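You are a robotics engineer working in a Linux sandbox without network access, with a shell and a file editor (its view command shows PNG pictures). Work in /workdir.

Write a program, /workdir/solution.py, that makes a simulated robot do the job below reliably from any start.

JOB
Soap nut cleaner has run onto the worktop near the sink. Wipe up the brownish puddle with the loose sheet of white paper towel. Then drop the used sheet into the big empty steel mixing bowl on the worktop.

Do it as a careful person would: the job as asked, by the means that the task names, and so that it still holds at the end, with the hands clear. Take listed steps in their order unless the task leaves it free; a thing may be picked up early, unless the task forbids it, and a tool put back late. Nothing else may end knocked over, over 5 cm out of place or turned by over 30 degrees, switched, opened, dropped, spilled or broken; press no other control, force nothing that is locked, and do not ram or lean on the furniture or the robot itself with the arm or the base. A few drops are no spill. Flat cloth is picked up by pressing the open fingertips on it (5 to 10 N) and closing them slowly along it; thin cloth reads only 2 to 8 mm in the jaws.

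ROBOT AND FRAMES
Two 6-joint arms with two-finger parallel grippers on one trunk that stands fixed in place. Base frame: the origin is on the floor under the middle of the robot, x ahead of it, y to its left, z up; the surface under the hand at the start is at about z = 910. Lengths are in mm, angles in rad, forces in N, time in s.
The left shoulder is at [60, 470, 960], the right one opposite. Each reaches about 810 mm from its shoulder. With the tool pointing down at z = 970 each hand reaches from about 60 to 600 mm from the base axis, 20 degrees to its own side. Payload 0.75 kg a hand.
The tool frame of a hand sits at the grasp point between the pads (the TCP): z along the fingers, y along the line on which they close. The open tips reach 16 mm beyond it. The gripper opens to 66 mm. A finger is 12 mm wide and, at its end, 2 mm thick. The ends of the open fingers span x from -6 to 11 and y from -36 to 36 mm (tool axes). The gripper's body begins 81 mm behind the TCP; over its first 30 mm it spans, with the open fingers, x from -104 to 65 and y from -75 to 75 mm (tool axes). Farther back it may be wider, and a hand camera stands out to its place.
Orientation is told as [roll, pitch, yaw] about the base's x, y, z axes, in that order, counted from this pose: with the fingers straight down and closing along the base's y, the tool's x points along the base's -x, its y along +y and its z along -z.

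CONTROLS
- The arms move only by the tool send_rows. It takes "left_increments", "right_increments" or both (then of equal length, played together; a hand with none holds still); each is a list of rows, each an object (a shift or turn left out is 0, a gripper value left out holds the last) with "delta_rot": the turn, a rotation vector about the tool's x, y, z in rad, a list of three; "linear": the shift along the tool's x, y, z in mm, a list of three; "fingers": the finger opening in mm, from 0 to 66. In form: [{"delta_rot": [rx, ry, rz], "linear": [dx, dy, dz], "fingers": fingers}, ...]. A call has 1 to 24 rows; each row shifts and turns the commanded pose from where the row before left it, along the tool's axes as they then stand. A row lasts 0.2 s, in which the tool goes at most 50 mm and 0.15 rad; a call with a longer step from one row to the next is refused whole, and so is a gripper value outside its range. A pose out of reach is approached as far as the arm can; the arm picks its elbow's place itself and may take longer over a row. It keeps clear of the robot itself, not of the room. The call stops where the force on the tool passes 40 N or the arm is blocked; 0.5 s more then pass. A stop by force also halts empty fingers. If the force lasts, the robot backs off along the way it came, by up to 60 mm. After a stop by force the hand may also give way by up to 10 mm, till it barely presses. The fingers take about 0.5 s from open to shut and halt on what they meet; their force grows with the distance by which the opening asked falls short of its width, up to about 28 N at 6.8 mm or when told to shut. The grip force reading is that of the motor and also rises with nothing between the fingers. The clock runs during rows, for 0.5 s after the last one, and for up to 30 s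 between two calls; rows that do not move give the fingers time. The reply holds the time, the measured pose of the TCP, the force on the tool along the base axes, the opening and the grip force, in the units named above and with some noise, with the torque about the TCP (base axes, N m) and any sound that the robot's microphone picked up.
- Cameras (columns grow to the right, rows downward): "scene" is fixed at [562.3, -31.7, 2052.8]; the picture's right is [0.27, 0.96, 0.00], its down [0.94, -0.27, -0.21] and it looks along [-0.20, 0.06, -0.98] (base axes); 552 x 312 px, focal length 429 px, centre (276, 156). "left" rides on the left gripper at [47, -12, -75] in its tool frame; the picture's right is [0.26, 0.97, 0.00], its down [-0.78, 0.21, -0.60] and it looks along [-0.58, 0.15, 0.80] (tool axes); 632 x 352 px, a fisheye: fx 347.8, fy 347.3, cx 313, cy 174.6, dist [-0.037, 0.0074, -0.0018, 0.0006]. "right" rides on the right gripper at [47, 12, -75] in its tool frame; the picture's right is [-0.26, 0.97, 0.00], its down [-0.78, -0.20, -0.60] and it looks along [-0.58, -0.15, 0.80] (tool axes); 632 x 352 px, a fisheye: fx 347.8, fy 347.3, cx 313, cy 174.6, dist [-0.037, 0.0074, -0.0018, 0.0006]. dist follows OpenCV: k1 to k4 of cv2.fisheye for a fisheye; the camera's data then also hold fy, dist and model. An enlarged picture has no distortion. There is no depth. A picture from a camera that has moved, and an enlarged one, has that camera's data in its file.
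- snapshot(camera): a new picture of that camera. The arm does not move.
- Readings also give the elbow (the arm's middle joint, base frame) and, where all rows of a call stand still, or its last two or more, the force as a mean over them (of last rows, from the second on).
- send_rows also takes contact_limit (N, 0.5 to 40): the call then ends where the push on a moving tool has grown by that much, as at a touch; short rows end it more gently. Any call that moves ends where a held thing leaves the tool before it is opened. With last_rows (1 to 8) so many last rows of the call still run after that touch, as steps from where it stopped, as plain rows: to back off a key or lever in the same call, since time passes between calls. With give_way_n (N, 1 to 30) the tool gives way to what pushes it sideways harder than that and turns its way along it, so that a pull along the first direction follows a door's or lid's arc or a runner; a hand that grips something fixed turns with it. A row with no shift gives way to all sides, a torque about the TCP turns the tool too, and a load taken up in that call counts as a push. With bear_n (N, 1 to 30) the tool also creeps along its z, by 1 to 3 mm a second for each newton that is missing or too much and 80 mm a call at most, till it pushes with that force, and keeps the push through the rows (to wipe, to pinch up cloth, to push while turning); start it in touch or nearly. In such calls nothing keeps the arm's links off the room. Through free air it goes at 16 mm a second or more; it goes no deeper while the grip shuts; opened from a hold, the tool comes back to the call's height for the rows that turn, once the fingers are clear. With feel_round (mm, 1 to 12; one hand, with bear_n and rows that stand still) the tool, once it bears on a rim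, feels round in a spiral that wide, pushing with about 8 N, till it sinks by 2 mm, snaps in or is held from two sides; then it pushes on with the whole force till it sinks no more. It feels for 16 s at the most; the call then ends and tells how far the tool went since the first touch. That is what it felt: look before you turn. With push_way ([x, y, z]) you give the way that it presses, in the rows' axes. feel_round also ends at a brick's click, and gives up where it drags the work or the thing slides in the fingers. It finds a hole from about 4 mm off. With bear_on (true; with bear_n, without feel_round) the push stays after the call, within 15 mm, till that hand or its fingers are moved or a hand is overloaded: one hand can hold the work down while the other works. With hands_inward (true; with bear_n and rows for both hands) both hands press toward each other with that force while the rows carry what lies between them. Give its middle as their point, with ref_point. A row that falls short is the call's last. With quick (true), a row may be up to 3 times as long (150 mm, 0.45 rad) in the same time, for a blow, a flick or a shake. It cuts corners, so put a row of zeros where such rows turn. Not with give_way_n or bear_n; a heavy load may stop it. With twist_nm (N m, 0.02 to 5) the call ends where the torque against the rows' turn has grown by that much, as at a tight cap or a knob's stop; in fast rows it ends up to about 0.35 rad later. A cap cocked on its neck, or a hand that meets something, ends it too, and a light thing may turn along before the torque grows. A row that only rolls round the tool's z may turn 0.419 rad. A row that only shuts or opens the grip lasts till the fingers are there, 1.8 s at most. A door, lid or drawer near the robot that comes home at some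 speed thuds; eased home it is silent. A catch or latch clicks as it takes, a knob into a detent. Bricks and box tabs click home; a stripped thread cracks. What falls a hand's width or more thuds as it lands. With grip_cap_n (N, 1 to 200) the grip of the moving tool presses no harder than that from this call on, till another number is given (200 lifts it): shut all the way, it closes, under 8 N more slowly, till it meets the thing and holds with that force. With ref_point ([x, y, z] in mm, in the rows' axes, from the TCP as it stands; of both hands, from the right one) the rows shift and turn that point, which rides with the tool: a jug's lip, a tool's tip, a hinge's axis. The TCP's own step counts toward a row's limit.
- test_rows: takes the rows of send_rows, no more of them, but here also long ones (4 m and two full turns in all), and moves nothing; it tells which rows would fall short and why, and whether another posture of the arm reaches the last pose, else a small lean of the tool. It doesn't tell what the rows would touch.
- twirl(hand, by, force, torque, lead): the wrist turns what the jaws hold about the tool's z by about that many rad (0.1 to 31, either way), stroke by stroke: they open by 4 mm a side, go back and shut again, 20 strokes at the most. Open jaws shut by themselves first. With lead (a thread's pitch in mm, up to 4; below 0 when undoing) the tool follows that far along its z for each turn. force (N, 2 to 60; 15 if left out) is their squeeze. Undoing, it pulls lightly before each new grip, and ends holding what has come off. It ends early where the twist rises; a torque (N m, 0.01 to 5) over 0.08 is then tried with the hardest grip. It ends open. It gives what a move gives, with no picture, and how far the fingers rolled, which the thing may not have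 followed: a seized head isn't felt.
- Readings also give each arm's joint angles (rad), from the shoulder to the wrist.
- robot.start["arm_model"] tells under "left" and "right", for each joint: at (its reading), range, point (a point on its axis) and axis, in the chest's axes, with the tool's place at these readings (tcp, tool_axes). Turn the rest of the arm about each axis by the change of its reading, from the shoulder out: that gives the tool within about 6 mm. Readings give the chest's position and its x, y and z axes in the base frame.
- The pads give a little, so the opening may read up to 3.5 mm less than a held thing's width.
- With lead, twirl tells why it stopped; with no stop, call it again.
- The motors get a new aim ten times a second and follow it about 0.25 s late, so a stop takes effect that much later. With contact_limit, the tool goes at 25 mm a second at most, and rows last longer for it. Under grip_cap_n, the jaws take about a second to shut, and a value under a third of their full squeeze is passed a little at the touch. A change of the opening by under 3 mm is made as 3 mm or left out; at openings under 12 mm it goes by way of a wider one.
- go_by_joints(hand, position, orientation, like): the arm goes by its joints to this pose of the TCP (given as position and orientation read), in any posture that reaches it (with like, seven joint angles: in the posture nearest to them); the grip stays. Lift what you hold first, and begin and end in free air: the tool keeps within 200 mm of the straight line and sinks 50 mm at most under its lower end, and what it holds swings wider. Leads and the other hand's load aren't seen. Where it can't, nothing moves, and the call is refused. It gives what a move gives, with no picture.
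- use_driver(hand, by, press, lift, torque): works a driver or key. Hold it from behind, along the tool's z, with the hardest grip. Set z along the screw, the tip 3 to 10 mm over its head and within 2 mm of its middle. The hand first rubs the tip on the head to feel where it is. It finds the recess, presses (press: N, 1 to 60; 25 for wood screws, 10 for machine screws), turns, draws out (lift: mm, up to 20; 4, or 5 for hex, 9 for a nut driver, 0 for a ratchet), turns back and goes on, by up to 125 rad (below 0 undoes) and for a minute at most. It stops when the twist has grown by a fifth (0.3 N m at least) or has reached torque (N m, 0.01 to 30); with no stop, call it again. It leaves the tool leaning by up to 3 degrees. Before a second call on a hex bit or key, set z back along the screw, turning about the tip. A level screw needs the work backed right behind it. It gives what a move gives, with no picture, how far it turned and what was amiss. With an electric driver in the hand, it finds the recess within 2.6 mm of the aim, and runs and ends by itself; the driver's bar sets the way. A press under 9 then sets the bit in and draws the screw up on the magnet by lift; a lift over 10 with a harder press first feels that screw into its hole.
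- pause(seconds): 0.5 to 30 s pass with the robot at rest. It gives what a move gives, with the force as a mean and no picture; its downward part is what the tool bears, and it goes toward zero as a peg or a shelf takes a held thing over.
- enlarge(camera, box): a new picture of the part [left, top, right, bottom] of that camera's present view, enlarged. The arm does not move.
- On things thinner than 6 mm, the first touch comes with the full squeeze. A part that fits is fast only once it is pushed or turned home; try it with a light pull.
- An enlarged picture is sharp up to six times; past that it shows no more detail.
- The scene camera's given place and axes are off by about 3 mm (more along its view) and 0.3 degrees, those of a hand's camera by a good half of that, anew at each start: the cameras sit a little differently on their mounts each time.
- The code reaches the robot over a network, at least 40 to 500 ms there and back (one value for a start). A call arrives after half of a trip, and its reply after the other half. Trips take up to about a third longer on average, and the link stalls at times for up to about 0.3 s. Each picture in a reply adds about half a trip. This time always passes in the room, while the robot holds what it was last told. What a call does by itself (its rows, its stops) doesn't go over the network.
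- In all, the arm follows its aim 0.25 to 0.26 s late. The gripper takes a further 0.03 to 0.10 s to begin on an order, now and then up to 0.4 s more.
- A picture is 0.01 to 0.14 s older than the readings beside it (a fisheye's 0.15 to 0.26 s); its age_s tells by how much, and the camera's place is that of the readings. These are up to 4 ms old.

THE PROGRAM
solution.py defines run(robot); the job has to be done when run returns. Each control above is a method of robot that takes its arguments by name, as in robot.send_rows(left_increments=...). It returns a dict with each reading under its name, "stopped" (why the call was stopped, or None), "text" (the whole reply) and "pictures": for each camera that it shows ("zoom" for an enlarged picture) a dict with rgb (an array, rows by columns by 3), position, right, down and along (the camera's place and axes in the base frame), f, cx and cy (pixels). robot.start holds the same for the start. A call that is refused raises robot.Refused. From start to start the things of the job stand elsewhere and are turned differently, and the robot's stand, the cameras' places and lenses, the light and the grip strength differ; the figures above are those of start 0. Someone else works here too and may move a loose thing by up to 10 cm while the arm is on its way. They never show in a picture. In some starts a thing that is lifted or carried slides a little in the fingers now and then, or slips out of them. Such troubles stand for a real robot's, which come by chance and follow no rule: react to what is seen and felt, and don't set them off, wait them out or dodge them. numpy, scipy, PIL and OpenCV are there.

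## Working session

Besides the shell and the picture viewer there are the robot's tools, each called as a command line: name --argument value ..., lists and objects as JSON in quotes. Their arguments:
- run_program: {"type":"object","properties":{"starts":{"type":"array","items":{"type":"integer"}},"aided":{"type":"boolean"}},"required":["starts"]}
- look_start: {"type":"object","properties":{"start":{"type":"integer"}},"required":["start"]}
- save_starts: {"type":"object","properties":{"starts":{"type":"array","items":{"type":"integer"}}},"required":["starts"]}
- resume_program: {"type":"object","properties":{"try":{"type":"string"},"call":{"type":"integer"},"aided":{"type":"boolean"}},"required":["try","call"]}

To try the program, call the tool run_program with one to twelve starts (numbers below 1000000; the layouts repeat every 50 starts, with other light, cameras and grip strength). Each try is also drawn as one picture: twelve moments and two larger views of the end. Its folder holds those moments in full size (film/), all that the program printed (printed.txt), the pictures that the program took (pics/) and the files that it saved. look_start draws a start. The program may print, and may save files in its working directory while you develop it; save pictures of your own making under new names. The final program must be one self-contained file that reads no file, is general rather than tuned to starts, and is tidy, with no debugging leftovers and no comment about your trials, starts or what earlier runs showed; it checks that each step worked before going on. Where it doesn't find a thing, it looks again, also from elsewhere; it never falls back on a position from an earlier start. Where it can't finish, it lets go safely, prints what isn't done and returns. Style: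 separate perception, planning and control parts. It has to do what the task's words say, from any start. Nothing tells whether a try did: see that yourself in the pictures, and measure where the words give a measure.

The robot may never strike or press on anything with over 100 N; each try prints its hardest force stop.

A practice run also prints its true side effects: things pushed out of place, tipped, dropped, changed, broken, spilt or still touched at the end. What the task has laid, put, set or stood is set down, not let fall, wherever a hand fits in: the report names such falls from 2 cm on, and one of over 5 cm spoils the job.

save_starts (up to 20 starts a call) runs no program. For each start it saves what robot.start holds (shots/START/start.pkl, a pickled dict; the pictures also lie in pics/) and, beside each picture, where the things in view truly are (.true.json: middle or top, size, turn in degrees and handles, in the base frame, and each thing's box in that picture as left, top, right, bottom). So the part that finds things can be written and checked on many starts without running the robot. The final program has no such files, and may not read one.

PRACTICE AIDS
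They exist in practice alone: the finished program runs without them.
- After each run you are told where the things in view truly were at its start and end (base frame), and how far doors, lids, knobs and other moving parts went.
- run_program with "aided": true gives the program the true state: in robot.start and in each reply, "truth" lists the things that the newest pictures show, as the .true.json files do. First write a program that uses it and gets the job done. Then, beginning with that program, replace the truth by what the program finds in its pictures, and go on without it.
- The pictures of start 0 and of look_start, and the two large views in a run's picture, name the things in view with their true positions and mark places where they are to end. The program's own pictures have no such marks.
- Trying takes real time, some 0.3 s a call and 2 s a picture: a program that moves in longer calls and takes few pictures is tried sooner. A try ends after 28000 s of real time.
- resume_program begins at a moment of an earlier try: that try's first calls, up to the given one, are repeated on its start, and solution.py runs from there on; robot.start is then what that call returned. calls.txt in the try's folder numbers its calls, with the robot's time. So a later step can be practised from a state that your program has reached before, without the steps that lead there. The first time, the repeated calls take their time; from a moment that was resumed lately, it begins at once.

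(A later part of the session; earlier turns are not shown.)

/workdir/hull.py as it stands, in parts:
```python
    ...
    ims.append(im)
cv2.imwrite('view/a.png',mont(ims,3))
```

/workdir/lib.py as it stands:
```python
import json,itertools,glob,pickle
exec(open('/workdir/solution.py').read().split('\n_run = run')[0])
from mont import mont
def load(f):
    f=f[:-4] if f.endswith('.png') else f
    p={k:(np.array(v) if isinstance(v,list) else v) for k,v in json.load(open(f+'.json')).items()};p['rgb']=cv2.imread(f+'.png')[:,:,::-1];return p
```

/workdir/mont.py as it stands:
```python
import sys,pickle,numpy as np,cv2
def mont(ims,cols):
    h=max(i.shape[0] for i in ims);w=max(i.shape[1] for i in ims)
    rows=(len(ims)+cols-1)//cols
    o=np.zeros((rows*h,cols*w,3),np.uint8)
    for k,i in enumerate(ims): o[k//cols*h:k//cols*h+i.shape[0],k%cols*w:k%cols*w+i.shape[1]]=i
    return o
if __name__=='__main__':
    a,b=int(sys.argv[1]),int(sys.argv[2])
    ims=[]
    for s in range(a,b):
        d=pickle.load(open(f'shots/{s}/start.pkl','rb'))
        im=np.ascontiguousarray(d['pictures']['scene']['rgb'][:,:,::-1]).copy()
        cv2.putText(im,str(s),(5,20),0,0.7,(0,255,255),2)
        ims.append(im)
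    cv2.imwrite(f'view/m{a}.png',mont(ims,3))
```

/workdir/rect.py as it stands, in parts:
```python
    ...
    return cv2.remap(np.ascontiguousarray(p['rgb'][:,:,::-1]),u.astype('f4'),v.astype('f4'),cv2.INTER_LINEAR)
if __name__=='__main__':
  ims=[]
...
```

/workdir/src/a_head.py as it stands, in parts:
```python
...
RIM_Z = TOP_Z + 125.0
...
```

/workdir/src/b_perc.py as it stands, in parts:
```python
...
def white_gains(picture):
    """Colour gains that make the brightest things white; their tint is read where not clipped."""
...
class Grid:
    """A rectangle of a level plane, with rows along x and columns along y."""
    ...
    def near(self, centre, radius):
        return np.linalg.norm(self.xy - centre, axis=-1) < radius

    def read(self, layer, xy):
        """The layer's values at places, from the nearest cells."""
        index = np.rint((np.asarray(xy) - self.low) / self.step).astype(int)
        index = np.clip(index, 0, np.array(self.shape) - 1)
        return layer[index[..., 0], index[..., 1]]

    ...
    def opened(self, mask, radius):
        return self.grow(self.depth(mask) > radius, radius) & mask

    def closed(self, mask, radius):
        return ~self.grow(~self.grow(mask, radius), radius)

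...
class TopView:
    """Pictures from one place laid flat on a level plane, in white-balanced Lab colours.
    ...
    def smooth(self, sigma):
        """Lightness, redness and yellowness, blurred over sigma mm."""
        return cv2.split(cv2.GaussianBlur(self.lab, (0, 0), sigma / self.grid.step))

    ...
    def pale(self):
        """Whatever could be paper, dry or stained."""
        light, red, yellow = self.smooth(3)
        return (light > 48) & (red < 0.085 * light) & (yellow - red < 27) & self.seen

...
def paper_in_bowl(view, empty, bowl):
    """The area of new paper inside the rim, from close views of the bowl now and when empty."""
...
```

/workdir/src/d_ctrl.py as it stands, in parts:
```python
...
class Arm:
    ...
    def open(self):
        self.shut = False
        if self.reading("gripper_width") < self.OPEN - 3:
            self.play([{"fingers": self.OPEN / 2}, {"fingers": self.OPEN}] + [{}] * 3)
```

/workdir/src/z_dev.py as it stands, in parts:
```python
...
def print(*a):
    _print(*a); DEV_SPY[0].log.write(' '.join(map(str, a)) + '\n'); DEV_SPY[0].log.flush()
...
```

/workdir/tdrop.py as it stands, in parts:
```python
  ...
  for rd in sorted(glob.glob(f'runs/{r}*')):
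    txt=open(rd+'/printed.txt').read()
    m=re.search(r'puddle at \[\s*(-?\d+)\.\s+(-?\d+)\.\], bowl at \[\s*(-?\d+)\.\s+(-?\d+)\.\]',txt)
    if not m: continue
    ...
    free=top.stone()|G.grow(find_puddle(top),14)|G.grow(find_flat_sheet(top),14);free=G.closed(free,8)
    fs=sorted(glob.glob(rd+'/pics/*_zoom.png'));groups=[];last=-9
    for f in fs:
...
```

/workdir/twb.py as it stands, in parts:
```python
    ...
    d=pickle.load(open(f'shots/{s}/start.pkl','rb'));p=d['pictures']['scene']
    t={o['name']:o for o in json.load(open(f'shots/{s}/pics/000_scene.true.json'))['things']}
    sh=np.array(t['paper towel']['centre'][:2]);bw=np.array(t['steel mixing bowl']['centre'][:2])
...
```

run_program --starts '[3,4,5,6,8,9,10,11,115,117,69,101]'

```text
start 3: the program ran to its end; ended at 149 s after 77 calls; force stops 0; side effects: none; picture: runs/013_start3/film.png
truly, at the start (base frame, mm): paper towel middle [605.0, 234.0, 914.0], its own corners [[485.0, 334.0, 910.0], [497.0, 123.0, 914.0], [722.0, 134.0, 911.0], [709.0, 353.0, 910.0]], 96% lying open; steel mixing bowl middle [334.0, -186.0, 972.0], turned 92.0 degrees; soap nut middle [541.0, -615.0, 923.0], turned -90.0 degrees; soap nut middle [553.0, -602.0, 923.0], turned -90.0 degrees; blender foot middle [574.0, -343.0, 941.0], turned -90.0 degrees; soap nut middle [561.0, -623.0, 923.0], turned -90.0 degrees; soap nut middle [575.0, -600.0, 923.0], turned -90.0 degrees; soap nut middle [551.0, -641.0, 922.0], turned -90.0 degrees; soap nut dish middle [580.0, -610.0, 925.0], turned -90.0 degrees; soap nut middle [586.0, -613.0, 923.0], turned -90.0 degrees; soap nut middle [603.0, -591.0, 923.0], turned -90.0 degrees; soap nut middle [576.0, -648.0, 922.0], turned -90.0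 degrees; soap nut middle [591.0, -634.0, 923.0], turned -90.0 degrees; soap nut middle [626.0, -598.0, 923.0], turned -90.0 degrees
truly, at the end (base frame, mm): paper towel middle [341.0, -197.0, 931.0], its own corners [[307.0, -126.0, 926.0], [297.0, -167.0, 914.0], [397.0, -228.0, 937.0], [356.0, -210.0, 914.0]], 23% lying open; steel mixing bowl middle [334.0, -186.0, 972.0], turned 92.0 degrees; soap nut middle [541.0, -615.0, 923.0], turned -90.0 degrees; soap nut middle [553.0, -602.0, 923.0], turned -90.0 degrees; blender foot middle [574.0, -343.0, 941.0], turned -90.0 degrees; soap nut middle [561.0, -623.0, 923.0], turned -90.0 degrees; soap nut middle [575.0, -600.0, 923.0], turned -90.0 degrees; soap nut middle [551.0, -641.0, 922.0], turned -90.0 degrees; soap nut dish middle [580.0, -610.0, 925.0], turned -90.0 degrees; soap nut middle [586.0, -613.0, 923.0], turned -90.0 degrees; soap nut middle [603.0, -591.0, 923.0], turned -90.0 degrees; soap nut middle [576.0, -648.0, 922.0], turned -90.0 degrees; soap nut middle [591.0, -634.0, 923.0], turned -90.0 degrees; soap nut middle [626.0, -598.0, 923.0], turned -90.0 degrees
truly, parts that move: whipping disc turns from 0 (shut) to 360 (open) degrees: -0 at the start, -0 to -0 on the way, -0 at the end; spray bottle trigger turns from 0 (shut) to 20 (open) degrees: -0 at the start, -0 to -0 on the way, -0 at the end; top drawer slides from 0 (shut) to 635 (open) mm: 0 at the start, 0 to 0 on the way, 0 at the end
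puddle at [349.  99.], bowl at [ 340. -186.]
pinching the sheet at [614. 236.] with the left hand
after 1 passes, 593 mm2 of liquid are left
after 2 passes, 0 mm2 of liquid are left
paper in the bowl: 14363 mm2; outside it: False
done: the worktop is dry and the sheet lies in the steel bowl

start 4: the program ran to its end; ended at 136 s after 67 calls; force stops 0; side effects: none; picture: runs/013_start4/film.png
truly, at the start (base frame, mm): paper towel middle [655.0, 234.0, 914.0], its own corners [[535.0, 334.0, 910.0], [547.0, 123.0, 914.0], [772.0, 134.0, 911.0], [759.0, 353.0, 910.0]], 96% lying open; steel mixing bowl middle [378.0, -156.0, 972.0], turned -4.0 degrees; soap nut middle [591.0, -615.0, 923.0], turned -90.0 degrees; soap nut middle [603.0, -602.0, 923.0], turned -90.0 degrees; soap nut middle [611.0, -623.0, 923.0], turned -90.0 degrees; soap nut middle [601.0, -641.0, 922.0], turned -90.0 degrees; soap nut middle [625.0, -600.0, 923.0], turned -90.0 degrees; blender foot middle [624.0, -343.0, 941.0], turned -90.0 degrees; soap nut dish middle [630.0, -610.0, 925.0], turned -90.0 degrees; soap nut middle [636.0, -613.0, 923.0], turned -90.0 degrees; soap nut middle [626.0, -648.0, 922.0], turned -90.0 degrees; soap nut middle [653.0, -591.0, 923.0], turned -90.0 degrees; soap nut middle [641.0, -634.0, 923.0], turned -90.0 degrees
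truly, at the end (base frame, mm): paper towel middle [377.0, -161.0, 930.0], its own corners [[318.0, -76.0, 963.0], [351.0, -152.0, 914.0], [391.0, -254.0, 960.0], [411.0, -160.0, 916.0]], 25% lying open; steel mixing bowl middle [378.0, -156.0, 972.0], turned -4.0 degrees; soap nut middle [591.0, -615.0, 923.0], turned -90.0 degrees; soap nut middle [603.0, -602.0, 923.0], turned -90.0 degrees; soap nut middle [611.0, -623.0, 923.0], turned -90.0 degrees; soap nut middle [601.0, -641.0, 922.0], turned -90.0 degrees; soap nut middle [625.0, -600.0, 923.0], turned -90.0 degrees; blender foot middle [624.0, -343.0, 941.0], turned -90.0 degrees; soap nut dish middle [630.0, -610.0, 925.0], turned -90.0 degrees; soap nut middle [636.0, -613.0, 923.0], turned -90.0 degrees; soap nut middle [626.0, -648.0, 922.0], turned -90.0 degrees; soap nut middle [653.0, -591.0, 923.0], turned -90.0 degrees; soap nut middle [641.0, -634.0, 923.0], turned -90.0 degrees
truly, parts that move: spray bottle trigger turns from 0 (shut) to 20 (open) degrees: -0 at the start, -0 to -0 on the way, -0 at the end; top drawer slides from 0 (shut) to 635 (open) mm: 0 at the start, 0 to 0 on the way, 0 at the end; second drawer slides from 0 (shut) to 635 (open) mm: 0 at the start, 0 to 0 on the way, 0 at the end
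puddle at [385.  97.], bowl at [ 376. -160.]
pinching the sheet at [644. 234.] with the left hand
after 1 passes, 597 mm2 of liquid are left
after 2 passes, 0 mm2 of liquid are left
paper in the bowl: 12759 mm2; outside it: False
done: the worktop is dry and the sheet lies in the steel bowl

start 5: the program ran to its end; ended at 135 s after 76 calls; force stops 0; side effects: none; picture: runs/013_start5/film.png
truly, at the start (base frame, mm): paper towel middle [655.0, 184.0, 914.0], its own corners [[535.0, 284.0, 910.0], [547.0, 73.0, 914.0], [772.0, 84.0, 911.0], [759.0, 303.0, 910.0]], 96% lying open; steel mixing bowl middle [398.0, -183.0, 972.0], turned 91.0 degrees; whipping disc middle [547.0, -393.0, 942.0], turned to -0.0 degrees (shut 0.0, open 360.0); blender foot middle [624.0, -393.0, 941.0], turned -90.0 degrees; soap nut middle [591.0, -665.0, 923.0], turned -90.0 degrees; soap nut middle [603.0, -652.0, 923.0], turned -90.0 degrees; soap nut middle [625.0, -650.0, 923.0], turned -90.0 degrees; soap nut middle [611.0, -673.0, 923.0], turned -90.0 degrees; soap nut middle [601.0, -691.0, 922.0], turned -90.0 degrees; soap nut dish middle [630.0, -660.0, 925.0], turned -90.0 degrees
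truly, at the end (base frame, mm): paper towel middle [413.0, -194.0, 933.0], its own corners [[355.0, -145.0, 919.0], [366.0, -172.0, 915.0], [469.0, -256.0, 966.0], [437.0, -184.0, 916.0]], 21% lying open; steel mixing bowl middle [398.0, -183.0, 972.0], turned 91.0 degrees; whipping disc middle [547.0, -393.0, 942.0], turned to -0.0 degrees (shut 0.0, open 360.0); blender foot middle [624.0, -393.0, 941.0], turned -90.0 degrees; soap nut middle [591.0, -665.0, 923.0], turned -90.0 degrees; soap nut middle [603.0, -652.0, 923.0], turned -90.0 degrees; soap nut middle [625.0, -650.0, 923.0], turned -90.0 degrees; soap nut middle [611.0, -673.0, 923.0], turned -90.0 degrees; soap nut middle [601.0, -691.0, 922.0], turned -90.0 degrees; soap nut dish middle [630.0, -660.0, 925.0], turned -90.0 degrees
truly, parts that move: whipping disc turns from 0 (shut) to 360 (open) degrees: -0 at the start, -0 to -0 on the way, -0 at the end; spray bottle trigger turns from 0 (shut) to 20 (open) degrees: -0 at the start, -0 to -0 on the way, -0 at the end; top drawer slides from 0 (shut) to 635 (open) mm: 0 at the start, 0 to 0 on the way, 0 at the end; second drawer slides from 0 (shut) to 635 (open) mm: 0 at the start, 0 to 0 on the way, 0 at the end
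puddle at [392.  44.], bowl at [ 398. -190.]
pinching the sheet at [660. 182.] with the left hand
after 1 passes, 144 mm2 of liquid are left
after 2 passes, 0 mm2 of liquid are left
paper in the bowl: 6564 mm2; outside it: False
done: the worktop is dry and the sheet lies in the steel bowl

start 6: the program ran to its end; ended at 131 s after 73 calls; force stops 0; side effects: none; picture: runs/013_start6/film.png
truly, at the start (base frame, mm): paper towel middle [655.0, 234.0, 914.0], its own corners [[535.0, 334.0, 910.0], [547.0, 123.0, 914.0], [772.0, 134.0, 911.0], [759.0, 353.0, 910.0]], 96% lying open; steel mixing bowl middle [382.0, -166.0, 972.0], turned 3.0 degrees; whipping disc middle [547.0, -343.0, 942.0], turned to -0.0 degrees (shut 0.0, open 360.0); soap nut middle [591.0, -615.0, 923.0], turned -90.0 degrees; soap nut middle [603.0, -602.0, 923.0], turned -90.0 degrees; soap nut middle [611.0, -623.0, 923.0], turned -90.0 degrees; soap nut middle [601.0, -641.0, 922.0], turned -90.0 degrees; blender foot middle [624.0, -343.0, 941.0], turned -90.0 degrees; soap nut middle [625.0, -600.0, 923.0], turned -90.0 degrees; soap nut dish middle [630.0, -610.0, 925.0], turned -90.0 degrees; soap nut middle [636.0, -613.0, 923.0], turned -90.0 degrees; soap nut middle [626.0, -648.0, 922.0], turned -90.0 degrees; soap nut middle [653.0, -591.0, 923.0], turned -90.0 degrees; soap nut middle [641.0, -634.0, 923.0], turned -90.0 degrees
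truly, at the end (base frame, mm): paper towel middle [366.0, -168.0, 929.0], its own corners [[344.0, -94.0, 942.0], [338.0, -136.0, 922.0], [381.0, -252.0, 948.0], [397.0, -153.0, 917.0]], 21% lying open; steel mixing bowl middle [382.0, -166.0, 972.0], turned 3.0 degrees; whipping disc middle [547.0, -343.0, 942.0], turned to -0.0 degrees (shut 0.0, open 360.0); soap nut middle [591.0, -615.0, 923.0], turned -90.0 degrees; soap nut middle [603.0, -602.0, 923.0], turned -90.0 degrees; soap nut middle [611.0, -623.0, 923.0], turned -90.0 degrees; soap nut middle [601.0, -641.0, 922.0], turned -90.0 degrees; blender foot middle [624.0, -343.0, 941.0], turned -90.0 degrees; soap nut middle [625.0, -600.0, 923.0], turned -90.0 degrees; soap nut dish middle [630.0, -610.0, 925.0], turned -90.0 degrees; soap nut middle [636.0, -613.0, 923.0], turned -90.0 degrees; soap nut middle [626.0, -648.0, 922.0], turned -90.0 degrees; soap nut middle [653.0, -591.0, 923.0], turned -90.0 degrees; soap nut middle [641.0, -634.0, 923.0], turned -90.0 degrees
truly, parts that move: whipping disc turns from 0 (shut) to 360 (open) degrees: -0 at the start, -0 to -0 on the way, -0 at the end; spray bottle trigger turns from 0 (shut) to 20 (open) degrees: -0 at the start, -0 to -0 on the way, -0 at the end; top drawer slides from 0 (shut) to 635 (open) mm: 0 at the start, 0 to 0 on the way, 0 at the end; second drawer slides from 0 (shut) to 635 (open) mm: 0 at the start, 0 to 0 on the way, 0 at the end
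puddle at [390. 100.], bowl at [ 378. -166.]
pinching the sheet at [658. 238.] with the left hand
after 1 passes, 242 mm2 of liquid are left
after 2 passes, 0 mm2 of liquid are left
paper in the bowl: 4620 mm2; outside it: False
done: the worktop is dry and the sheet lies in the steel bowl

start 8: the program ran to its end; ended at 138 s after 71 calls; force stops 0; side effects: none; picture: runs/013_start8/film.png
truly, at the start (base frame, mm): paper towel middle [605.0, 184.0, 914.0], its own corners [[485.0, 284.0, 910.0], [497.0, 73.0, 914.0], [722.0, 84.0, 911.0], [709.0, 303.0, 910.0]], 96% lying open; steel mixing bowl middle [334.0, -170.0, 972.0], turned -82.0 degrees; whipping disc middle [497.0, -393.0, 942.0], turned to -0.0 degrees (shut 0.0, open 360.0); blender foot middle [574.0, -393.0, 941.0], turned -90.0 degrees; soap nut middle [541.0, -665.0, 923.0], turned -90.0 degrees; soap nut middle [553.0, -652.0, 923.0], turned -90.0 degrees; soap nut middle [575.0, -650.0, 923.0], turned -90.0 degrees; soap nut middle [561.0, -673.0, 923.0], turned -90.0 degrees; soap nut dish middle [580.0, -660.0, 925.0], turned -90.0 degrees; soap nut middle [586.0, -663.0, 923.0], turned -90.0 degrees; soap nut middle [603.0, -641.0, 923.0], turned -90.0 degrees; soap nut middle [591.0, -684.0, 923.0], turned -90.0 degrees; soap nut middle [626.0, -648.0, 923.0], turned -90.0 degrees
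truly, at the end (base frame, mm): paper towel middle [322.0, -175.0, 930.0], its own corners [[309.0, -127.0, 938.0], [272.0, -159.0, 923.0], [390.0, -210.0, 961.0], [333.0, -158.0, 914.0]], 21% lying open; steel mixing bowl middle [334.0, -170.0, 972.0], turned -82.0 degrees; whipping disc middle [497.0, -393.0, 942.0], turned to -0.0 degrees (shut 0.0, open 360.0); blender foot middle [574.0, -393.0, 941.0], turned -90.0 degrees; soap nut middle [541.0, -665.0, 923.0], turned -90.0 degrees; soap nut middle [553.0, -652.0, 923.0], turned -90.0 degrees; soap nut middle [575.0, -650.0, 923.0], turned -90.0 degrees; soap nut middle [561.0, -673.0, 923.0], turned -90.0 degrees; soap nut dish middle [580.0, -660.0, 925.0], turned -90.0 degrees; soap nut middle [586.0, -663.0, 923.0], turned -90.0 degrees; soap nut middle [603.0, -641.0, 923.0], turned -90.0 degrees; soap nut middle [591.0, -684.0, 923.0], turned -90.0 degrees; soap nut middle [626.0, -648.0, 923.0], turned -90.0 degrees
truly, parts that move: whipping disc turns from 0 (shut) to 360 (open) degrees: -0 at the start, -0 to -0 on the way, -0 at the end; spray bottle trigger turns from 0 (shut) to 20 (open) degrees: -0 at the start, -0 to -0 on the way, -0 at the end
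puddle at [332.  46.], bowl at [ 326. -172.]
pinching the sheet at [598. 182.] with the left hand
after 1 passes, 707 mm2 of liquid are left
after 2 passes, 0 mm2 of liquid are left
paper in the bowl: 6105 mm2; outside it: False
done: the worktop is dry and the sheet lies in the steel bowl

start 9: the program ran to its end; ended at 140 s after 70 calls; force stops 0; side effects: none; picture: runs/013_start9/film.png
truly, at the start (base frame, mm): paper towel middle [655.0, 284.0, 914.0], its own corners [[535.0, 384.0, 910.0], [547.0, 173.0, 914.0], [772.0, 184.0, 911.0], [759.0, 403.0, 910.0]], 96% lying open; steel mixing bowl middle [374.0, -180.0, 972.0], turned -178.0 degrees; soap nut middle [591.0, -565.0, 923.0], turned -90.0 degrees; soap nut middle [603.0, -552.0, 923.0], turned -90.0 degrees; soap nut middle [601.0, -591.0, 922.0], turned -90.0 degrees; soap nut middle [611.0, -573.0, 923.0], turned -90.0 degrees; soap nut middle [625.0, -550.0, 923.0], turned -90.0 degrees; soap nut dish middle [630.0, -560.0, 925.0], turned -90.0 degrees; soap nut middle [636.0, -563.0, 923.0], turned -90.0 degrees; soap nut middle [626.0, -598.0, 922.0], turned -90.0 degrees; soap nut middle [641.0, -584.0, 923.0], turned -90.0 degrees; soap nut middle [653.0, -541.0, 923.0], turned -90.0 degrees; blender foot middle [624.0, -293.0, 941.0], turned -90.0 degrees; soap nut middle [676.0, -548.0, 923.0], turned -90.0 degrees
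truly, at the end (base frame, mm): paper towel middle [395.0, -174.0, 933.0], its own corners [[325.0, -123.0, 936.0], [370.0, -193.0, 926.0], [408.0, -247.0, 960.0], [426.0, -142.0, 924.0]], 25% lying open; steel mixing bowl middle [374.0, -180.0, 972.0], turned -178.0 degrees; soap nut middle [591.0, -565.0, 923.0], turned -90.0 degrees; soap nut middle [603.0, -552.0, 923.0], turned -90.0 degrees; soap nut middle [601.0, -591.0, 922.0], turned -90.0 degrees; soap nut middle [611.0, -573.0, 923.0], turned -90.0 degrees; soap nut middle [625.0, -550.0, 923.0], turned -90.0 degrees; soap nut dish middle [630.0, -560.0, 925.0], turned -90.0 degrees; soap nut middle [636.0, -563.0, 923.0], turned -90.0 degrees; soap nut middle [626.0, -598.0, 922.0], turned -90.0 degrees; soap nut middle [641.0, -584.0, 923.0], turned -90.0 degrees; soap nut middle [653.0, -541.0, 923.0], turned -90.0 degrees; blender foot middle [624.0, -293.0, 941.0], turned -90.0 degrees
truly, parts that move: spray bottle trigger turns from 0 (shut) to 20 (open) degrees: -0 at the start, -0 to -0 on the way, -0 at the end; top drawer slides from 0 (shut) to 635 (open) mm: 0 at the start, 0 to 0 on the way, 0 at the end; second drawer slides from 0 (shut) to 635 (open) mm: 0 at the start, 0 to 0 on the way, 0 at the end
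puddle at [394. 146.], bowl at [ 378. -186.]
pinching the sheet at [658. 286.] with the left hand
after 1 passes, 256 mm2 of liquid are left
after 2 passes, 0 mm2 of liquid are left
paper in the bowl: 6527 mm2; outside it: False
done: the worktop is dry and the sheet lies in the steel bowl

start 10: the program ran to its end; ended at 158 s after 83 calls; force stops 0; side effects: none; picture: runs/013_start10/film.png
truly, at the start (base frame, mm): paper towel middle [605.0, 184.0, 914.0], its own corners [[485.0, 284.0, 910.0], [497.0, 73.0, 914.0], [722.0, 84.0, 911.0], [709.0, 303.0, 910.0]], 96% lying open; steel mixing bowl middle [322.0, -166.0, 972.0], turned -97.0 degrees; whipping disc middle [497.0, -393.0, 942.0], turned to -0.0 degrees (shut 0.0, open 360.0); blender foot middle [574.0, -393.0, 941.0], turned -90.0 degrees; soap nut middle [541.0, -665.0, 923.0], turned -90.0 degrees; soap nut middle [553.0, -652.0, 923.0], turned -90.0 degrees; soap nut middle [575.0, -650.0, 923.0], turned -90.0 degrees; soap nut middle [561.0, -673.0, 923.0], turned -90.0 degrees; soap nut dish middle [580.0, -660.0, 925.0], turned -90.0 degrees; soap nut middle [586.0, -663.0, 923.0], turned -90.0 degrees; soap nut middle [603.0, -641.0, 923.0], turned -90.0 degrees; soap nut middle [591.0, -684.0, 923.0], turned -90.0 degrees; soap nut middle [626.0, -648.0, 923.0], turned -90.0 degrees
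truly, at the end (base frame, mm): paper towel middle [331.0, -142.0, 933.0], its own corners [[295.0, -56.0, 996.0], [302.0, -137.0, 915.0], [393.0, -163.0, 930.0], [351.0, -130.0, 914.0]], 19% lying open; steel mixing bowl middle [322.0, -166.0, 972.0], turned -97.0 degrees; whipping disc middle [497.0, -393.0, 942.0], turned to -0.0 degrees (shut 0.0, open 360.0); blender foot middle [574.0, -393.0, 941.0], turned -90.0 degrees; soap nut middle [541.0, -665.0, 923.0], turned -90.0 degrees; soap nut middle [553.0, -652.0, 923.0], turned -90.0 degrees; soap nut middle [575.0, -650.0, 923.0], turned -90.0 degrees; soap nut middle [561.0, -673.0, 923.0], turned -90.0 degrees; soap nut dish middle [580.0, -660.0, 925.0], turned -90.0 degrees; soap nut middle [586.0, -663.0, 923.0], turned -90.0 degrees; soap nut middle [603.0, -641.0, 923.0], turned -90.0 degrees; soap nut middle [591.0, -684.0, 923.0], turned -90.0 degrees; soap nut middle [626.0, -648.0, 923.0], turned -90.0 degrees
truly, parts that move: whipping disc turns from 0 (shut) to 360 (open) degrees: -0 at the start, -0 to -0 on the way, -0 at the end; spray bottle trigger turns from 0 (shut) to 20 (open) degrees: -0 at the start, -0 to -0 on the way, -0 at the end; top drawer slides from 0 (shut) to 635 (open) mm: 0 at the start, 0 to 0 on the way, 0 at the end; second drawer slides from 0 (shut) to 635 (open) mm: 0 at the start, 0 to 0 on the way, 0 at the end
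puddle at [347.  48.], bowl at [ 328. -166.]
pinching the sheet at [614. 186.] with the left hand
after 1 passes, 575 mm2 of liquid are left
after 2 passes, 79 mm2 of liquid are left
after 3 passes, 0 mm2 of liquid are left
paper in the bowl: 3788 mm2; outside it: False
done: the worktop is dry and the sheet lies in the steel bowl

start 11: the program ran to its end; ended at 132 s after 75 calls; force stops 0; side effects: none; picture: runs/013_start11/film.png
truly, at the start (base frame, mm): paper towel middle [605.0, 184.0, 914.0], its own corners [[485.0, 284.0, 910.0], [497.0, 73.0, 914.0], [722.0, 84.0, 911.0], [709.0, 303.0, 910.0]], 96% lying open; steel mixing bowl middle [318.0, -170.0, 972.0], turned -2.0 degrees; whipping disc middle [497.0, -393.0, 942.0], turned to -0.0 degrees (shut 0.0, open 360.0); blender foot middle [574.0, -393.0, 941.0], turned -90.0 degrees; soap nut middle [541.0, -665.0, 923.0], turned -90.0 degrees; soap nut middle [553.0, -652.0, 923.0], turned -90.0 degrees; soap nut middle [575.0, -650.0, 923.0], turned -90.0 degrees; soap nut middle [561.0, -673.0, 923.0], turned -90.0 degrees; soap nut dish middle [580.0, -660.0, 925.0], turned -90.0 degrees; soap nut middle [586.0, -663.0, 923.0], turned -90.0 degrees; soap nut middle [603.0, -641.0, 923.0], turned -90.0 degrees; soap nut middle [591.0, -684.0, 923.0], turned -90.0 degrees; soap nut middle [626.0, -648.0, 923.0], turned -90.0 degrees
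truly, at the end (base frame, mm): paper towel middle [308.0, -165.0, 930.0], its own corners [[273.0, -110.0, 947.0], [287.0, -158.0, 914.0], [313.0, -258.0, 954.0], [340.0, -135.0, 914.0]], 21% lying open; steel mixing bowl middle [318.0, -170.0, 972.0], turned -2.0 degrees; whipping disc middle [497.0, -393.0, 942.0], turned to -0.0 degrees (shut 0.0, open 360.0); blender foot middle [574.0, -393.0, 941.0], turned -90.0 degrees; soap nut middle [541.0, -665.0, 923.0], turned -90.0 degrees; soap nut middle [553.0, -652.0, 923.0], turned -90.0 degrees; soap nut middle [575.0, -650.0, 923.0], turned -90.0 degrees; soap nut middle [561.0, -673.0, 923.0], turned -90.0 degrees; soap nut dish middle [580.0, -660.0, 925.0], turned -90.0 degrees; soap nut middle [586.0, -663.0, 923.0], turned -90.0 degrees; soap nut middle [603.0, -641.0, 923.0], turned -90.0 degrees; soap nut middle [591.0, -684.0, 923.0], turned -90.0 degrees; soap nut middle [626.0, -648.0, 923.0], turned -90.0 degrees
truly, parts that move: whipping disc turns from 0 (shut) to 360 (open) degrees: -0 at the start, -0 to -0 on the way, -0 at the end; spray bottle trigger turns from 0 (shut) to 20 (open) degrees: -0 at the start, -0 to -0 on the way, -0 at the end; top drawer slides from 0 (shut) to 635 (open) mm: 0 at the start, 0 to 0 on the way, 0 at the end; second drawer slides from 0 (shut) to 635 (open) mm: 0 at the start, 0 to 0 on the way, 0 at the end
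puddle at [339.  52.], bowl at [ 318. -166.]
pinching the sheet at [604. 190.] with the left hand
after 1 passes, 277 mm2 of liquid are left
after 2 passes, 0 mm2 of liquid are left
paper in the bowl: 5851 mm2; outside it: False
done: the worktop is dry and the sheet lies in the steel bowl

start 115: the program ran to its end; ended at 152 s after 70 calls; force stops 0; side effects: none; picture: runs/013_start115/film.png
truly, at the start (base frame, mm): paper towel middle [605.0, 234.0, 914.0], its own corners [[485.0, 334.0, 910.0], [497.0, 123.0, 914.0], [722.0, 134.0, 911.0], [709.0, 353.0, 910.0]], 96% lying open; steel mixing bowl middle [337.0, -154.0, 972.0], turned 87.0 degrees; whipping disc middle [497.0, -343.0, 942.0], turned to -0.0 degrees (shut 0.0, open 360.0); soap nut middle [541.0, -615.0, 923.0], turned -90.0 degrees; soap nut middle [553.0, -602.0, 923.0], turned -90.0 degrees; blender foot middle [574.0, -343.0, 941.0], turned -90.0 degrees; soap nut middle [561.0, -623.0, 923.0], turned -90.0 degrees; soap nut middle [575.0, -600.0, 923.0], turned -90.0 degrees; soap nut middle [551.0, -641.0, 922.0], turned -90.0 degrees; soap nut dish middle [580.0, -610.0, 925.0], turned -90.0 degrees; soap nut middle [586.0, -613.0, 923.0], turned -90.0 degrees; soap nut middle [603.0, -591.0, 923.0], turned -90.0 degrees; soap nut middle [576.0, -648.0, 922.0], turned -90.0 degrees; soap nut middle [591.0, -634.0, 923.0], turned -90.0 degrees; soap nut middle [626.0, -598.0, 923.0], turned -90.0 degrees
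truly, at the end (base frame, mm): paper towel middle [341.0, -138.0, 934.0], its own corners [[285.0, -101.0, 980.0], [332.0, -95.0, 926.0], [304.0, -210.0, 933.0], [388.0, -138.0, 917.0]], 20% lying open; steel mixing bowl middle [337.0, -154.0, 972.0], turned 87.0 degrees; whipping disc middle [497.0, -343.0, 942.0], turned to -0.0 degrees (shut 0.0, open 360.0); soap nut middle [541.0, -615.0, 923.0], turned -90.0 degrees; soap nut middle [553.0, -602.0, 923.0], turned -90.0 degrees; blender foot middle [574.0, -343.0, 941.0], turned -90.0 degrees; soap nut middle [561.0, -623.0, 923.0], turned -90.0 degrees; soap nut middle [575.0, -600.0, 923.0], turned -90.0 degrees; soap nut middle [551.0, -641.0, 922.0], turned -90.0 degrees; soap nut dish middle [580.0, -610.0, 925.0], turned -90.0 degrees; soap nut middle [586.0, -613.0, 923.0], turned -90.0 degrees; soap nut middle [603.0, -591.0, 923.0], turned -90.0 degrees; soap nut middle [576.0, -648.0, 922.0], turned -90.0 degrees; soap nut middle [591.0, -634.0, 923.0], turned -90.0 degrees; soap nut middle [626.0, -598.0, 923.0], turned -90.0 degrees
truly, parts that move: whipping disc turns from 0 (shut) to 360 (open) degrees: -0 at the start, -0 to -0 on the way, -0 at the end; spray bottle trigger turns from 0 (shut) to 20 (open) degrees: -0 at the start, -0 to -0 on the way, -0 at the end; top drawer slides from 0 (shut) to 635 (open) mm: 0 at the start, 0 to 0 on the way, 0 at the end; second drawer slides from 0 (shut) to 635 (open) mm: 0 at the start, 0 to 0 on the way, 0 at the end
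puddle at [340. 101.], bowl at [ 332. -152.]
pinching the sheet at [606. 240.] with the left hand
after 1 passes, 650 mm2 of liquid are left
after 2 passes, 0 mm2 of liquid are left
paper in the bowl: 3632 mm2; outside it: False
done: the worktop is dry and the sheet lies in the steel bowl

start 117: the program ran to its end; ended at 140 s after 78 calls; force stops 0; side effects: none; picture: runs/013_start117/film.png
truly, at the start (base frame, mm): paper towel middle [655.0, 184.0, 914.0], its own corners [[535.0, 284.0, 910.0], [547.0, 73.0, 914.0], [772.0, 84.0, 911.0], [759.0, 303.0, 910.0]], 96% lying open; steel mixing bowl middle [373.0, -177.0, 972.0], turned -7.0 degrees; whipping disc middle [547.0, -393.0, 942.0], turned to -0.0 degrees (shut 0.0, open 360.0); blender foot middle [624.0, -393.0, 941.0], turned -90.0 degrees; soap nut middle [591.0, -665.0, 923.0], turned -90.0 degrees; soap nut middle [603.0, -652.0, 923.0], turned -90.0 degrees; soap nut middle [625.0, -650.0, 923.0], turned -90.0 degrees; soap nut middle [611.0, -673.0, 923.0], turned -90.0 degrees
truly, at the end (base frame, mm): paper towel middle [396.0, -168.0, 930.0], its own corners [[400.0, -108.0, 934.0], [373.0, -151.0, 916.0], [416.0, -200.0, 914.0], [437.0, -162.0, 925.0]], 19% lying open; steel mixing bowl middle [373.0, -177.0, 972.0], turned -7.0 degrees; whipping disc middle [547.0, -393.0, 942.0], turned to -0.0 degrees (shut 0.0, open 360.0); blender foot middle [624.0, -393.0, 941.0], turned -90.0 degrees; soap nut middle [591.0, -665.0, 923.0], turned -90.0 degrees; soap nut middle [603.0, -652.0, 923.0], turned -90.0 degrees; soap nut middle [625.0, -650.0, 923.0], turned -90.0 degrees; soap nut middle [611.0, -673.0, 923.0], turned -90.0 degrees; soap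 nut dish middle [630.0, -660.0, 925.0], turned -90.0 degrees
truly, parts that move: whipping disc turns from 0 (shut) to 360 (open) degrees: -0 at the start, -0 to -0 on the way, -0 at the end; spray bottle trigger turns from 0 (shut) to 20 (open) degrees: -0 at the start, -0 to -0 on the way, -0 at the end; top drawer slides from 0 (shut) to 635 (open) mm: 0 at the start, 0 to 0 on the way, 0 at the end; second drawer slides from 0 (shut) to 635 (open) mm: 0 at the start, 0 to 0 on the way, 0 at the end
puddle at [399.  41.], bowl at [ 380. -180.]
pinching the sheet at [662. 180.] with the left hand
after 1 passes, 911 mm2 of liquid are left
after 2 passes, 0 mm2 of liquid are left
paper in the bowl: 8656 mm2; outside it: False
done: the worktop is dry and the sheet lies in the steel bowl

start 69: the program ran to its end; ended at 147 s after 71 calls; force stops 0; side effects: none; picture: runs/013_start69/film.png
truly, at the start (base frame, mm): paper towel middle [655.0, 284.0, 914.0], its own corners [[535.0, 384.0, 910.0], [547.0, 173.0, 914.0], [772.0, 184.0, 911.0], [759.0, 403.0, 910.0]], 96% lying open; steel mixing bowl middle [371.0, -179.0, 972.0], turned -3.0 degrees; soap nut middle [591.0, -565.0, 923.0], turned -90.0 degrees; soap nut middle [603.0, -552.0, 923.0], turned -90.0 degrees; soap nut middle [601.0, -591.0, 922.0], turned -90.0 degrees; soap nut middle [611.0, -573.0, 923.0], turned -90.0 degrees; soap nut middle [625.0, -550.0, 923.0], turned -90.0 degrees; soap nut dish middle [630.0, -560.0, 925.0], turned -90.0 degrees; soap nut middle [636.0, -563.0, 923.0], turned -90.0 degrees; soap nut middle [626.0, -598.0, 922.0], turned -90.0 degrees; soap nut middle [641.0, -584.0, 923.0], turned -90.0 degrees; soap nut middle [653.0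, -541.0, 923.0], turned -90.0 degrees; blender foot middle [624.0, -293.0, 941.0], turned -90.0 degrees
truly, at the end (base frame, mm): paper towel middle [382.0, -189.0, 936.0], its own corners [[401.0, -157.0, 914.0], [339.0, -181.0, 931.0], [453.0, -246.0, 975.0], [434.0, -163.0, 925.0]], 21% lying open; steel mixing bowl middle [371.0, -179.0, 972.0], turned -4.0 degrees; soap nut middle [591.0, -565.0, 923.0], turned -90.0 degrees; soap nut middle [603.0, -552.0, 923.0], turned -90.0 degrees; soap nut middle [601.0, -591.0, 922.0], turned -90.0 degrees; soap nut middle [611.0, -573.0, 923.0], turned -90.0 degrees; soap nut middle [625.0, -550.0, 923.0], turned -90.0 degrees; soap nut dish middle [630.0, -560.0, 925.0], turned -90.0 degrees; soap nut middle [636.0, -563.0, 923.0], turned -90.0 degrees; soap nut middle [626.0, -598.0, 922.0], turned -90.0 degrees; soap nut middle [641.0, -584.0, 923.0], turned -90.0 degrees; soap nut middle [653.0, -541.0, 923.0], turned -90.0 degrees; blender foot middle [624.0, -293.0, 941.0], turned -90.0 degrees
truly, parts that move: whipping disc turns from 0 (shut) to 360 (open) degrees: -0 at the start, -0 to -0 on the way, -0 at the end; spray bottle trigger turns from 0 (shut) to 20 (open) degrees: -0 at the start, -0 to -0 on the way, -0 at the end; top drawer slides from 0 (shut) to 635 (open) mm: 0 at the start, 0 to 0 on the way, 0 at the end; second drawer slides from 0 (shut) to 635 (open) mm: 0 at the start, 0 to 0 on the way, 0 at the end
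puddle at [397. 149.], bowl at [ 378. -182.]
pinching the sheet at [662. 286.] with the left hand
after 1 passes, 217 mm2 of liquid are left
after 2 passes, 0 mm2 of liquid are left
paper in the bowl: 5763 mm2; outside it: False
done: the worktop is dry and the sheet lies in the steel bowl

start 101: the program ran to its end; ended at 151 s after 75 calls; force stops 0; side effects: none; picture: runs/013_start101/film.png
truly, at the start (base frame, mm): paper towel middle [655.0, 184.0, 914.0], its own corners [[535.0, 284.0, 910.0], [547.0, 73.0, 914.0], [772.0, 84.0, 911.0], [759.0, 303.0, 910.0]], 96% lying open; steel mixing bowl middle [381.0, -237.0, 972.0], turned -5.0 degrees; whipping disc middle [547.0, -393.0, 942.0], turned to -0.0 degrees (shut 0.0, open 360.0); blender foot middle [624.0, -393.0, 941.0], turned -90.0 degrees; soap nut middle [591.0, -665.0, 923.0], turned -90.0 degrees; soap nut middle [603.0, -652.0, 923.0], turned -90.0 degrees; soap nut middle [625.0, -650.0, 923.0], turned -90.0 degrees; soap nut middle [611.0, -673.0, 923.0], turned -90.0 degrees; soap nut middle [601.0, -691.0, 922.0], turned -90.0 degrees; soap nut dish middle [630.0, -660.0, 925.0], turned -90.0 degrees
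truly, at the end (base frame, mm): paper towel middle [373.0, -241.0, 934.0], its own corners [[355.0, -141.0, 980.0], [379.0, -202.0, 914.0], [404.0, -309.0, 961.0], [384.0, -227.0, 914.0]], 23% lying open; steel mixing bowl middle [381.0, -237.0, 972.0], turned -5.0 degrees; whipping disc middle [547.0, -393.0, 942.0], turned to -0.0 degrees (shut 0.0, open 360.0); blender foot middle [624.0, -393.0, 941.0], turned -90.0 degrees; soap nut middle [591.0, -665.0, 923.0], turned -90.0 degrees; soap nut middle [603.0, -652.0, 923.0], turned -90.0 degrees; soap nut middle [625.0, -650.0, 923.0], turned -90.0 degrees; soap nut middle [611.0, -673.0, 923.0], turned -90.0 degrees; soap nut middle [601.0, -691.0, 922.0], turned -90.0 degrees; soap nut dish middle [630.0, -660.0, 925.0], turned -90.0 degrees
truly, parts that move: whipping disc turns from 0 (shut) to 360 (open) degrees: -0 at the start, -0 to -0 on the way, -0 at the end; spray bottle trigger turns from 0 (shut) to 20 (open) degrees: -0 at the start, -0 to -0 on the way, -0 at the end; top drawer slides from 0 (shut) to 635 (open) mm: 0 at the start, 0 to 0 on the way, 0 at the end; second drawer slides from 0 (shut) to 635 (open) mm: 0 at the start, 0 to 0 on the way, 0 at the end
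puddle at [386.  49.], bowl at [ 378. -238.]
pinching the sheet at [652. 186.] with the left hand
after 1 passes, 291 mm2 of liquid are left
after 2 passes, 0 mm2 of liquid are left
paper in the bowl: 5053 mm2; outside it: False
done: the worktop is dry and the sheet lies in the steel bowl
```

```bash
cd /workdir && cat > ends.py <<'E'
from lib import *
import sys,re
def groups_of(rd):
    groups=[];last=-9
    for f in sorted(glob.glob(rd+'/pics/*_zoom.png')):
        n=int(f.split('/')[-1].split('_')[0])
        if n!=last+1: groups.append([])
        groups[-1].append(f);last=n
    return groups
def places(rd):
    m=re.search(r'puddle at \[\s*(-?\d+)\.\s+(-?\d+)\.\], bowl at \[\s*(-?\d+)\.\s+(-?\d+)\.\]',open(rd+'/printed.txt').read())
    return np.array([float(m[1]),float(m[2])]),np.array([float(m[3]),float(m[4])])
def bgr(v): return (cv2.cvtColor(v.lab,cv2.COLOR_LAB2BGR)*255*v.seen[...,None]).astype('u1')[::-1,::-1].copy()
if __name__=='__main__':
    ims=[]
    for rd in sorted(glob.glob(f'runs/{sys.argv[1]}*')):
        pud,bowl=places(rd);g=white_gains(load(rd+'/pics/000_scene'));gr=groups_of(rd)
        v=TopView(Grid(pud-(140,210),pud+(140,210),1.0),[load(f) for f in gr[-1]],g)
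        b=TopView(Grid(bowl-140,bowl+140,1.0),[load(f) for f in gr[-2]],g,RIM_Z)
        im=np.hstack([bgr(v),bgr(b)]);cv2.putText(im,rd[5:],(5,18),0,0.55,(0,255,255),2);ims.append(im)
    cv2.imwrite('view/a.png',mont(ims,3))
E
python3 ends.py 013
```

```text
(no output)
```

View /workdir/view/a.png

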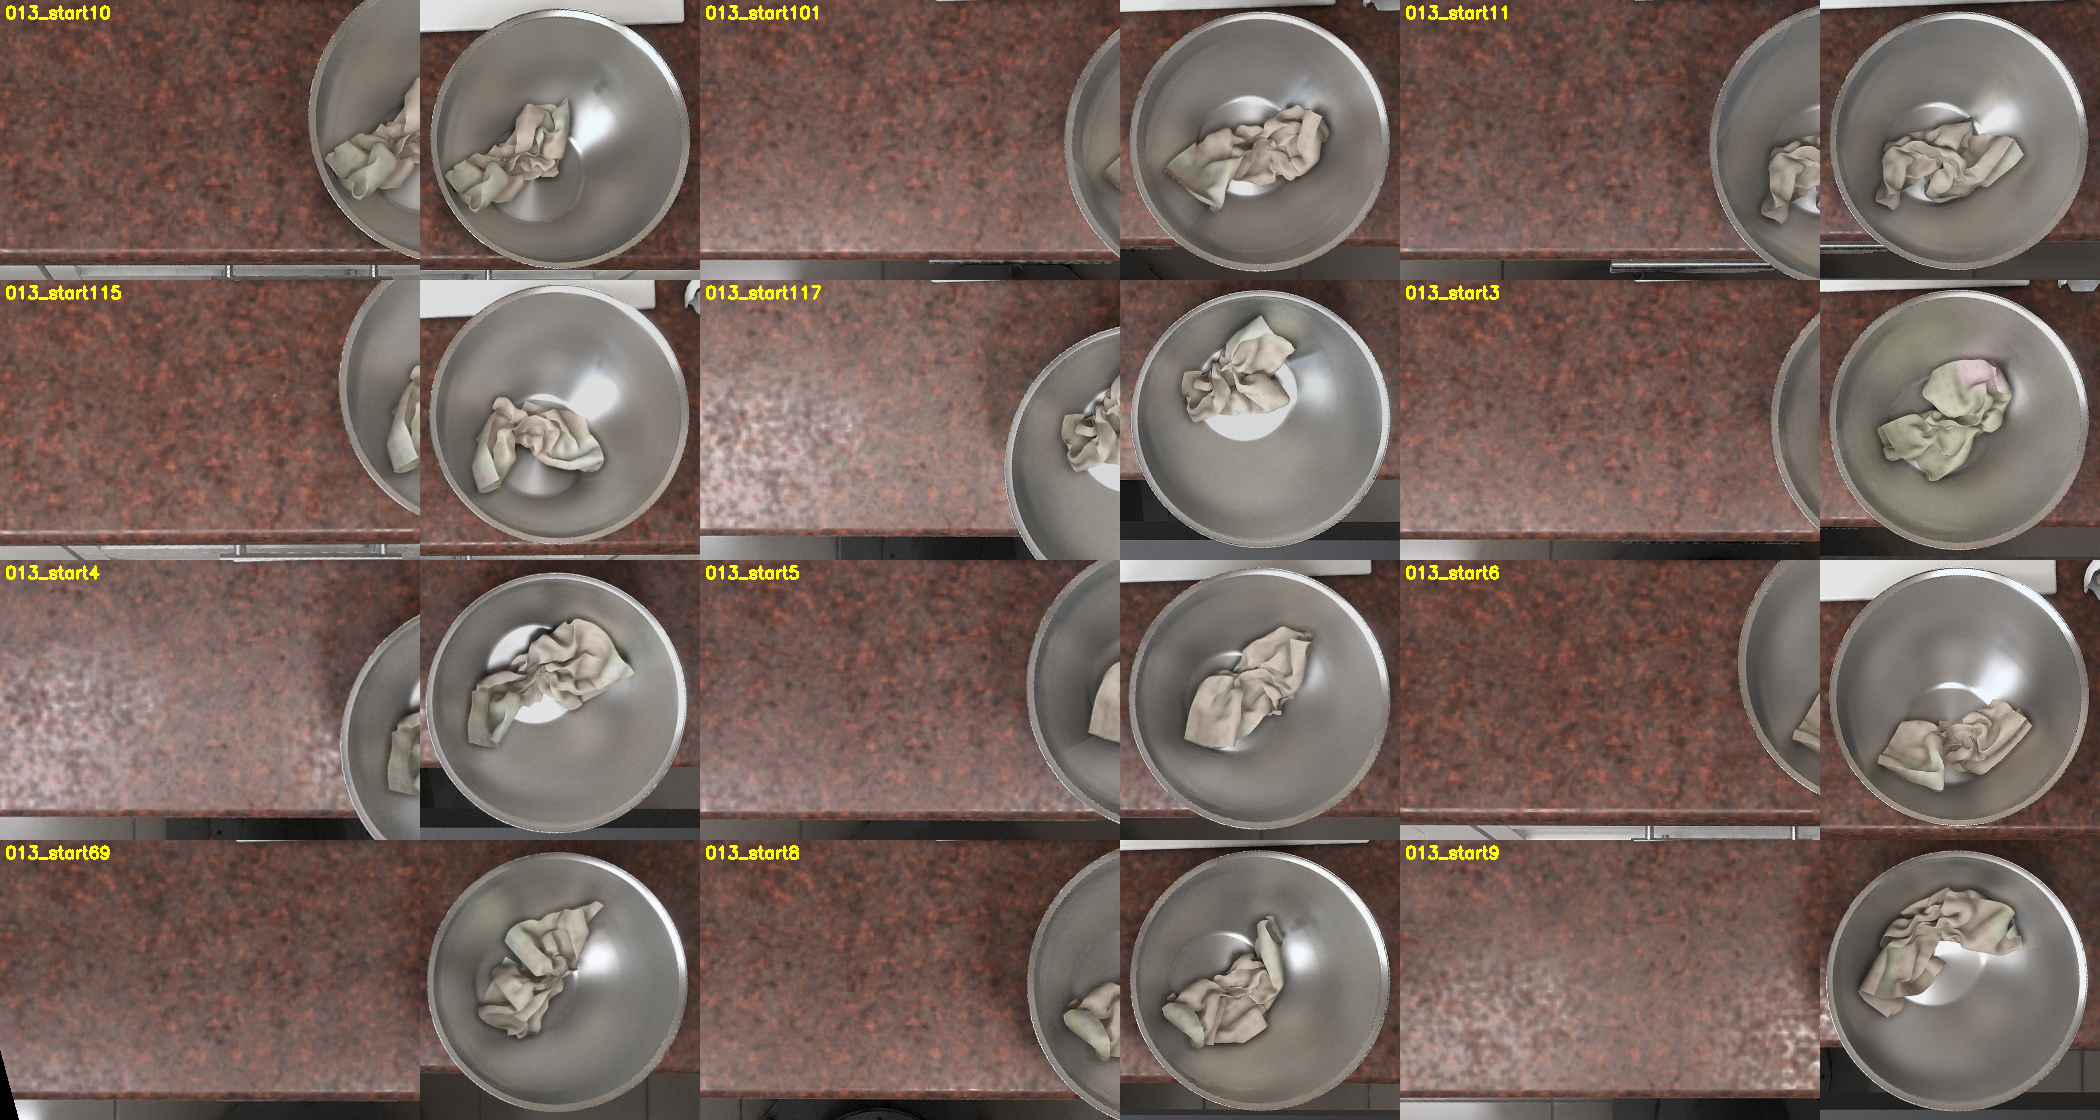

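```bash
cd /workdir && cat > tbowl.py <<'E'
from ends import *
ims=[]
for rd in sorted(glob.glob('runs/013*')+glob.glob('runs/007*')):
    pud,bowl=places(rd);g=white_gains(load(rd+'/pics/000_scene'));gr=groups_of(rd)
    G=Grid(bowl-140,bowl+140,1.0)
    e,b=(TopView(G,[load(f) for f in x],g,RIM_Z) for x in (gr[0],gr[-2]))
    l,r,y=b.smooth(2);l0,r0,y0=e.smooth(2)
    m=G.opened(G.closed(((y-y0>4.5)|(l-l0>14))&(l>35)&G.near(bowl,122),5),10)
    q=lambda a:np.percentile(a[m],[5,50,95]).round().astype(int).tolist()
    e2=TopView(Grid(bowl-140+8,bowl+140+8,1.0),[load(f) for f in gr[0]],g,RIM_Z);l2,_,y2=e2.smooth(2)
    m2=G.opened(G.closed(((y2-y0>4.5)|(l2-l0>14))&(l2>35)&G.near(bowl,122),5),10)
    print(rd[5:],'old',paper_in_bowl(b,e,bowl),'new',m.sum(),'shifted-empty',m2.sum(),'L',q(l),'a',q(r),'b',q(y),'b-a',q(y-r),'pale %.2f'%b.pale()[m].mean())
    im=bgr(b);c,_=cv2.findContours(m[::-1,::-1].astype('u1'),cv2.RETR_LIST,cv2.CHAIN_APPROX_NONE);cv2.drawContours(im,c,-1,(0,255,0),1);ims.append(im)
cv2.imwrite('view/a.png',mont(ims,6))
E
python3 tbowl.py
```

```text
007_start1 old 7398.0 new 13891 shifted-empty 531 L [48, 56, 74] a [-1, 2, 2] b [5, 8, 10] b-a [5, 7, 9] pale 0.97
007_start12 old 9032.0 new 14541 shifted-empty 0 L [42, 57, 77] a [-4, -2, 1] b [5, 9, 12] b-a [5, 10, 15] pale 0.83
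007_start2 old 11746.0 new 17971 shifted-empty 0 L [40, 53, 75] a [-2, 1, 3] b [2, 6, 9] b-a [1, 5, 9] pale 0.72
007_start7 old 5557.0 new 8502 shifted-empty 543 L [48, 64, 76] a [-1, 3, 3] b [7, 9, 10] b-a [5, 6, 9] pale 0.96
013_start10 old 3788.0 new 7760 shifted-empty 605 L [46, 54, 73] a [-2, 1, 3] b [6, 8, 10] b-a [5, 7, 12] pale 0.91
013_start101 old 5053.0 new 9786 shifted-empty 0 L [42, 58, 76] a [-2, 2, 3] b [6, 8, 10] b-a [4, 5, 9] pale 0.86
013_start11 old 5851.0 new 11211 shifted-empty 410 L [48, 57, 74] a [0, 2, 2] b [4, 7, 8] b-a [3, 5, 6] pale 0.95
013_start115 old 3632.0 new 5681 shifted-empty 0 L [52, 68, 80] a [-3, 1, 3] b [6, 8, 11] b-a [5, 7, 13] pale 1.00
013_start117 old 8656.0 new 9883 shifted-empty 0 L [46, 61, 82] a [-2, 1, 2] b [4, 7, 9] b-a [4, 6, 9] pale 0.95
013_start3 old 14363.0 new 25793 shifted-empty 0 L [44, 56, 76] a [-3, -1, 3] b [4, 8, 12] b-a [1, 9, 15] pale 0.87
013_start4 old 12759.0 new 17466 shifted-empty 0 L [40, 57, 77] a [-2, 1, 2] b [3, 6, 8] b-a [3, 5, 9] pale 0.84
013_start5 old 6564.0 new 10363 shifted-empty 353 L [52, 62, 76] a [1, 2, 3] b [2, 7, 8] b-a [2, 5, 6] pale 0.99
013_start6 old 4620.0 new 9449 shifted-empty 921 L [46, 57, 73] a [-1, 3, 3] b [3, 9, 10] b-a [2, 6, 9] pale 0.91
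013_start69 old 5763.0 new 11051 shifted-empty 473 L [42, 53, 73] a [-2, 1, 2] b [5, 7, 8] b-a [4, 6, 9] pale 0.74
013_start8 old 6105.0 new 9416 shifted-empty 482 L [42, 57, 74] a [-2, 2, 3] b [6, 8, 9] b-a [5, 6, 9] pale 0.87
013_start9 old 6527.0 new 10349 shifted-empty 0 L [41, 58, 73] a [-2, 2, 3] b [6, 9, 10] b-a [4, 6, 12] pale 0.88
```

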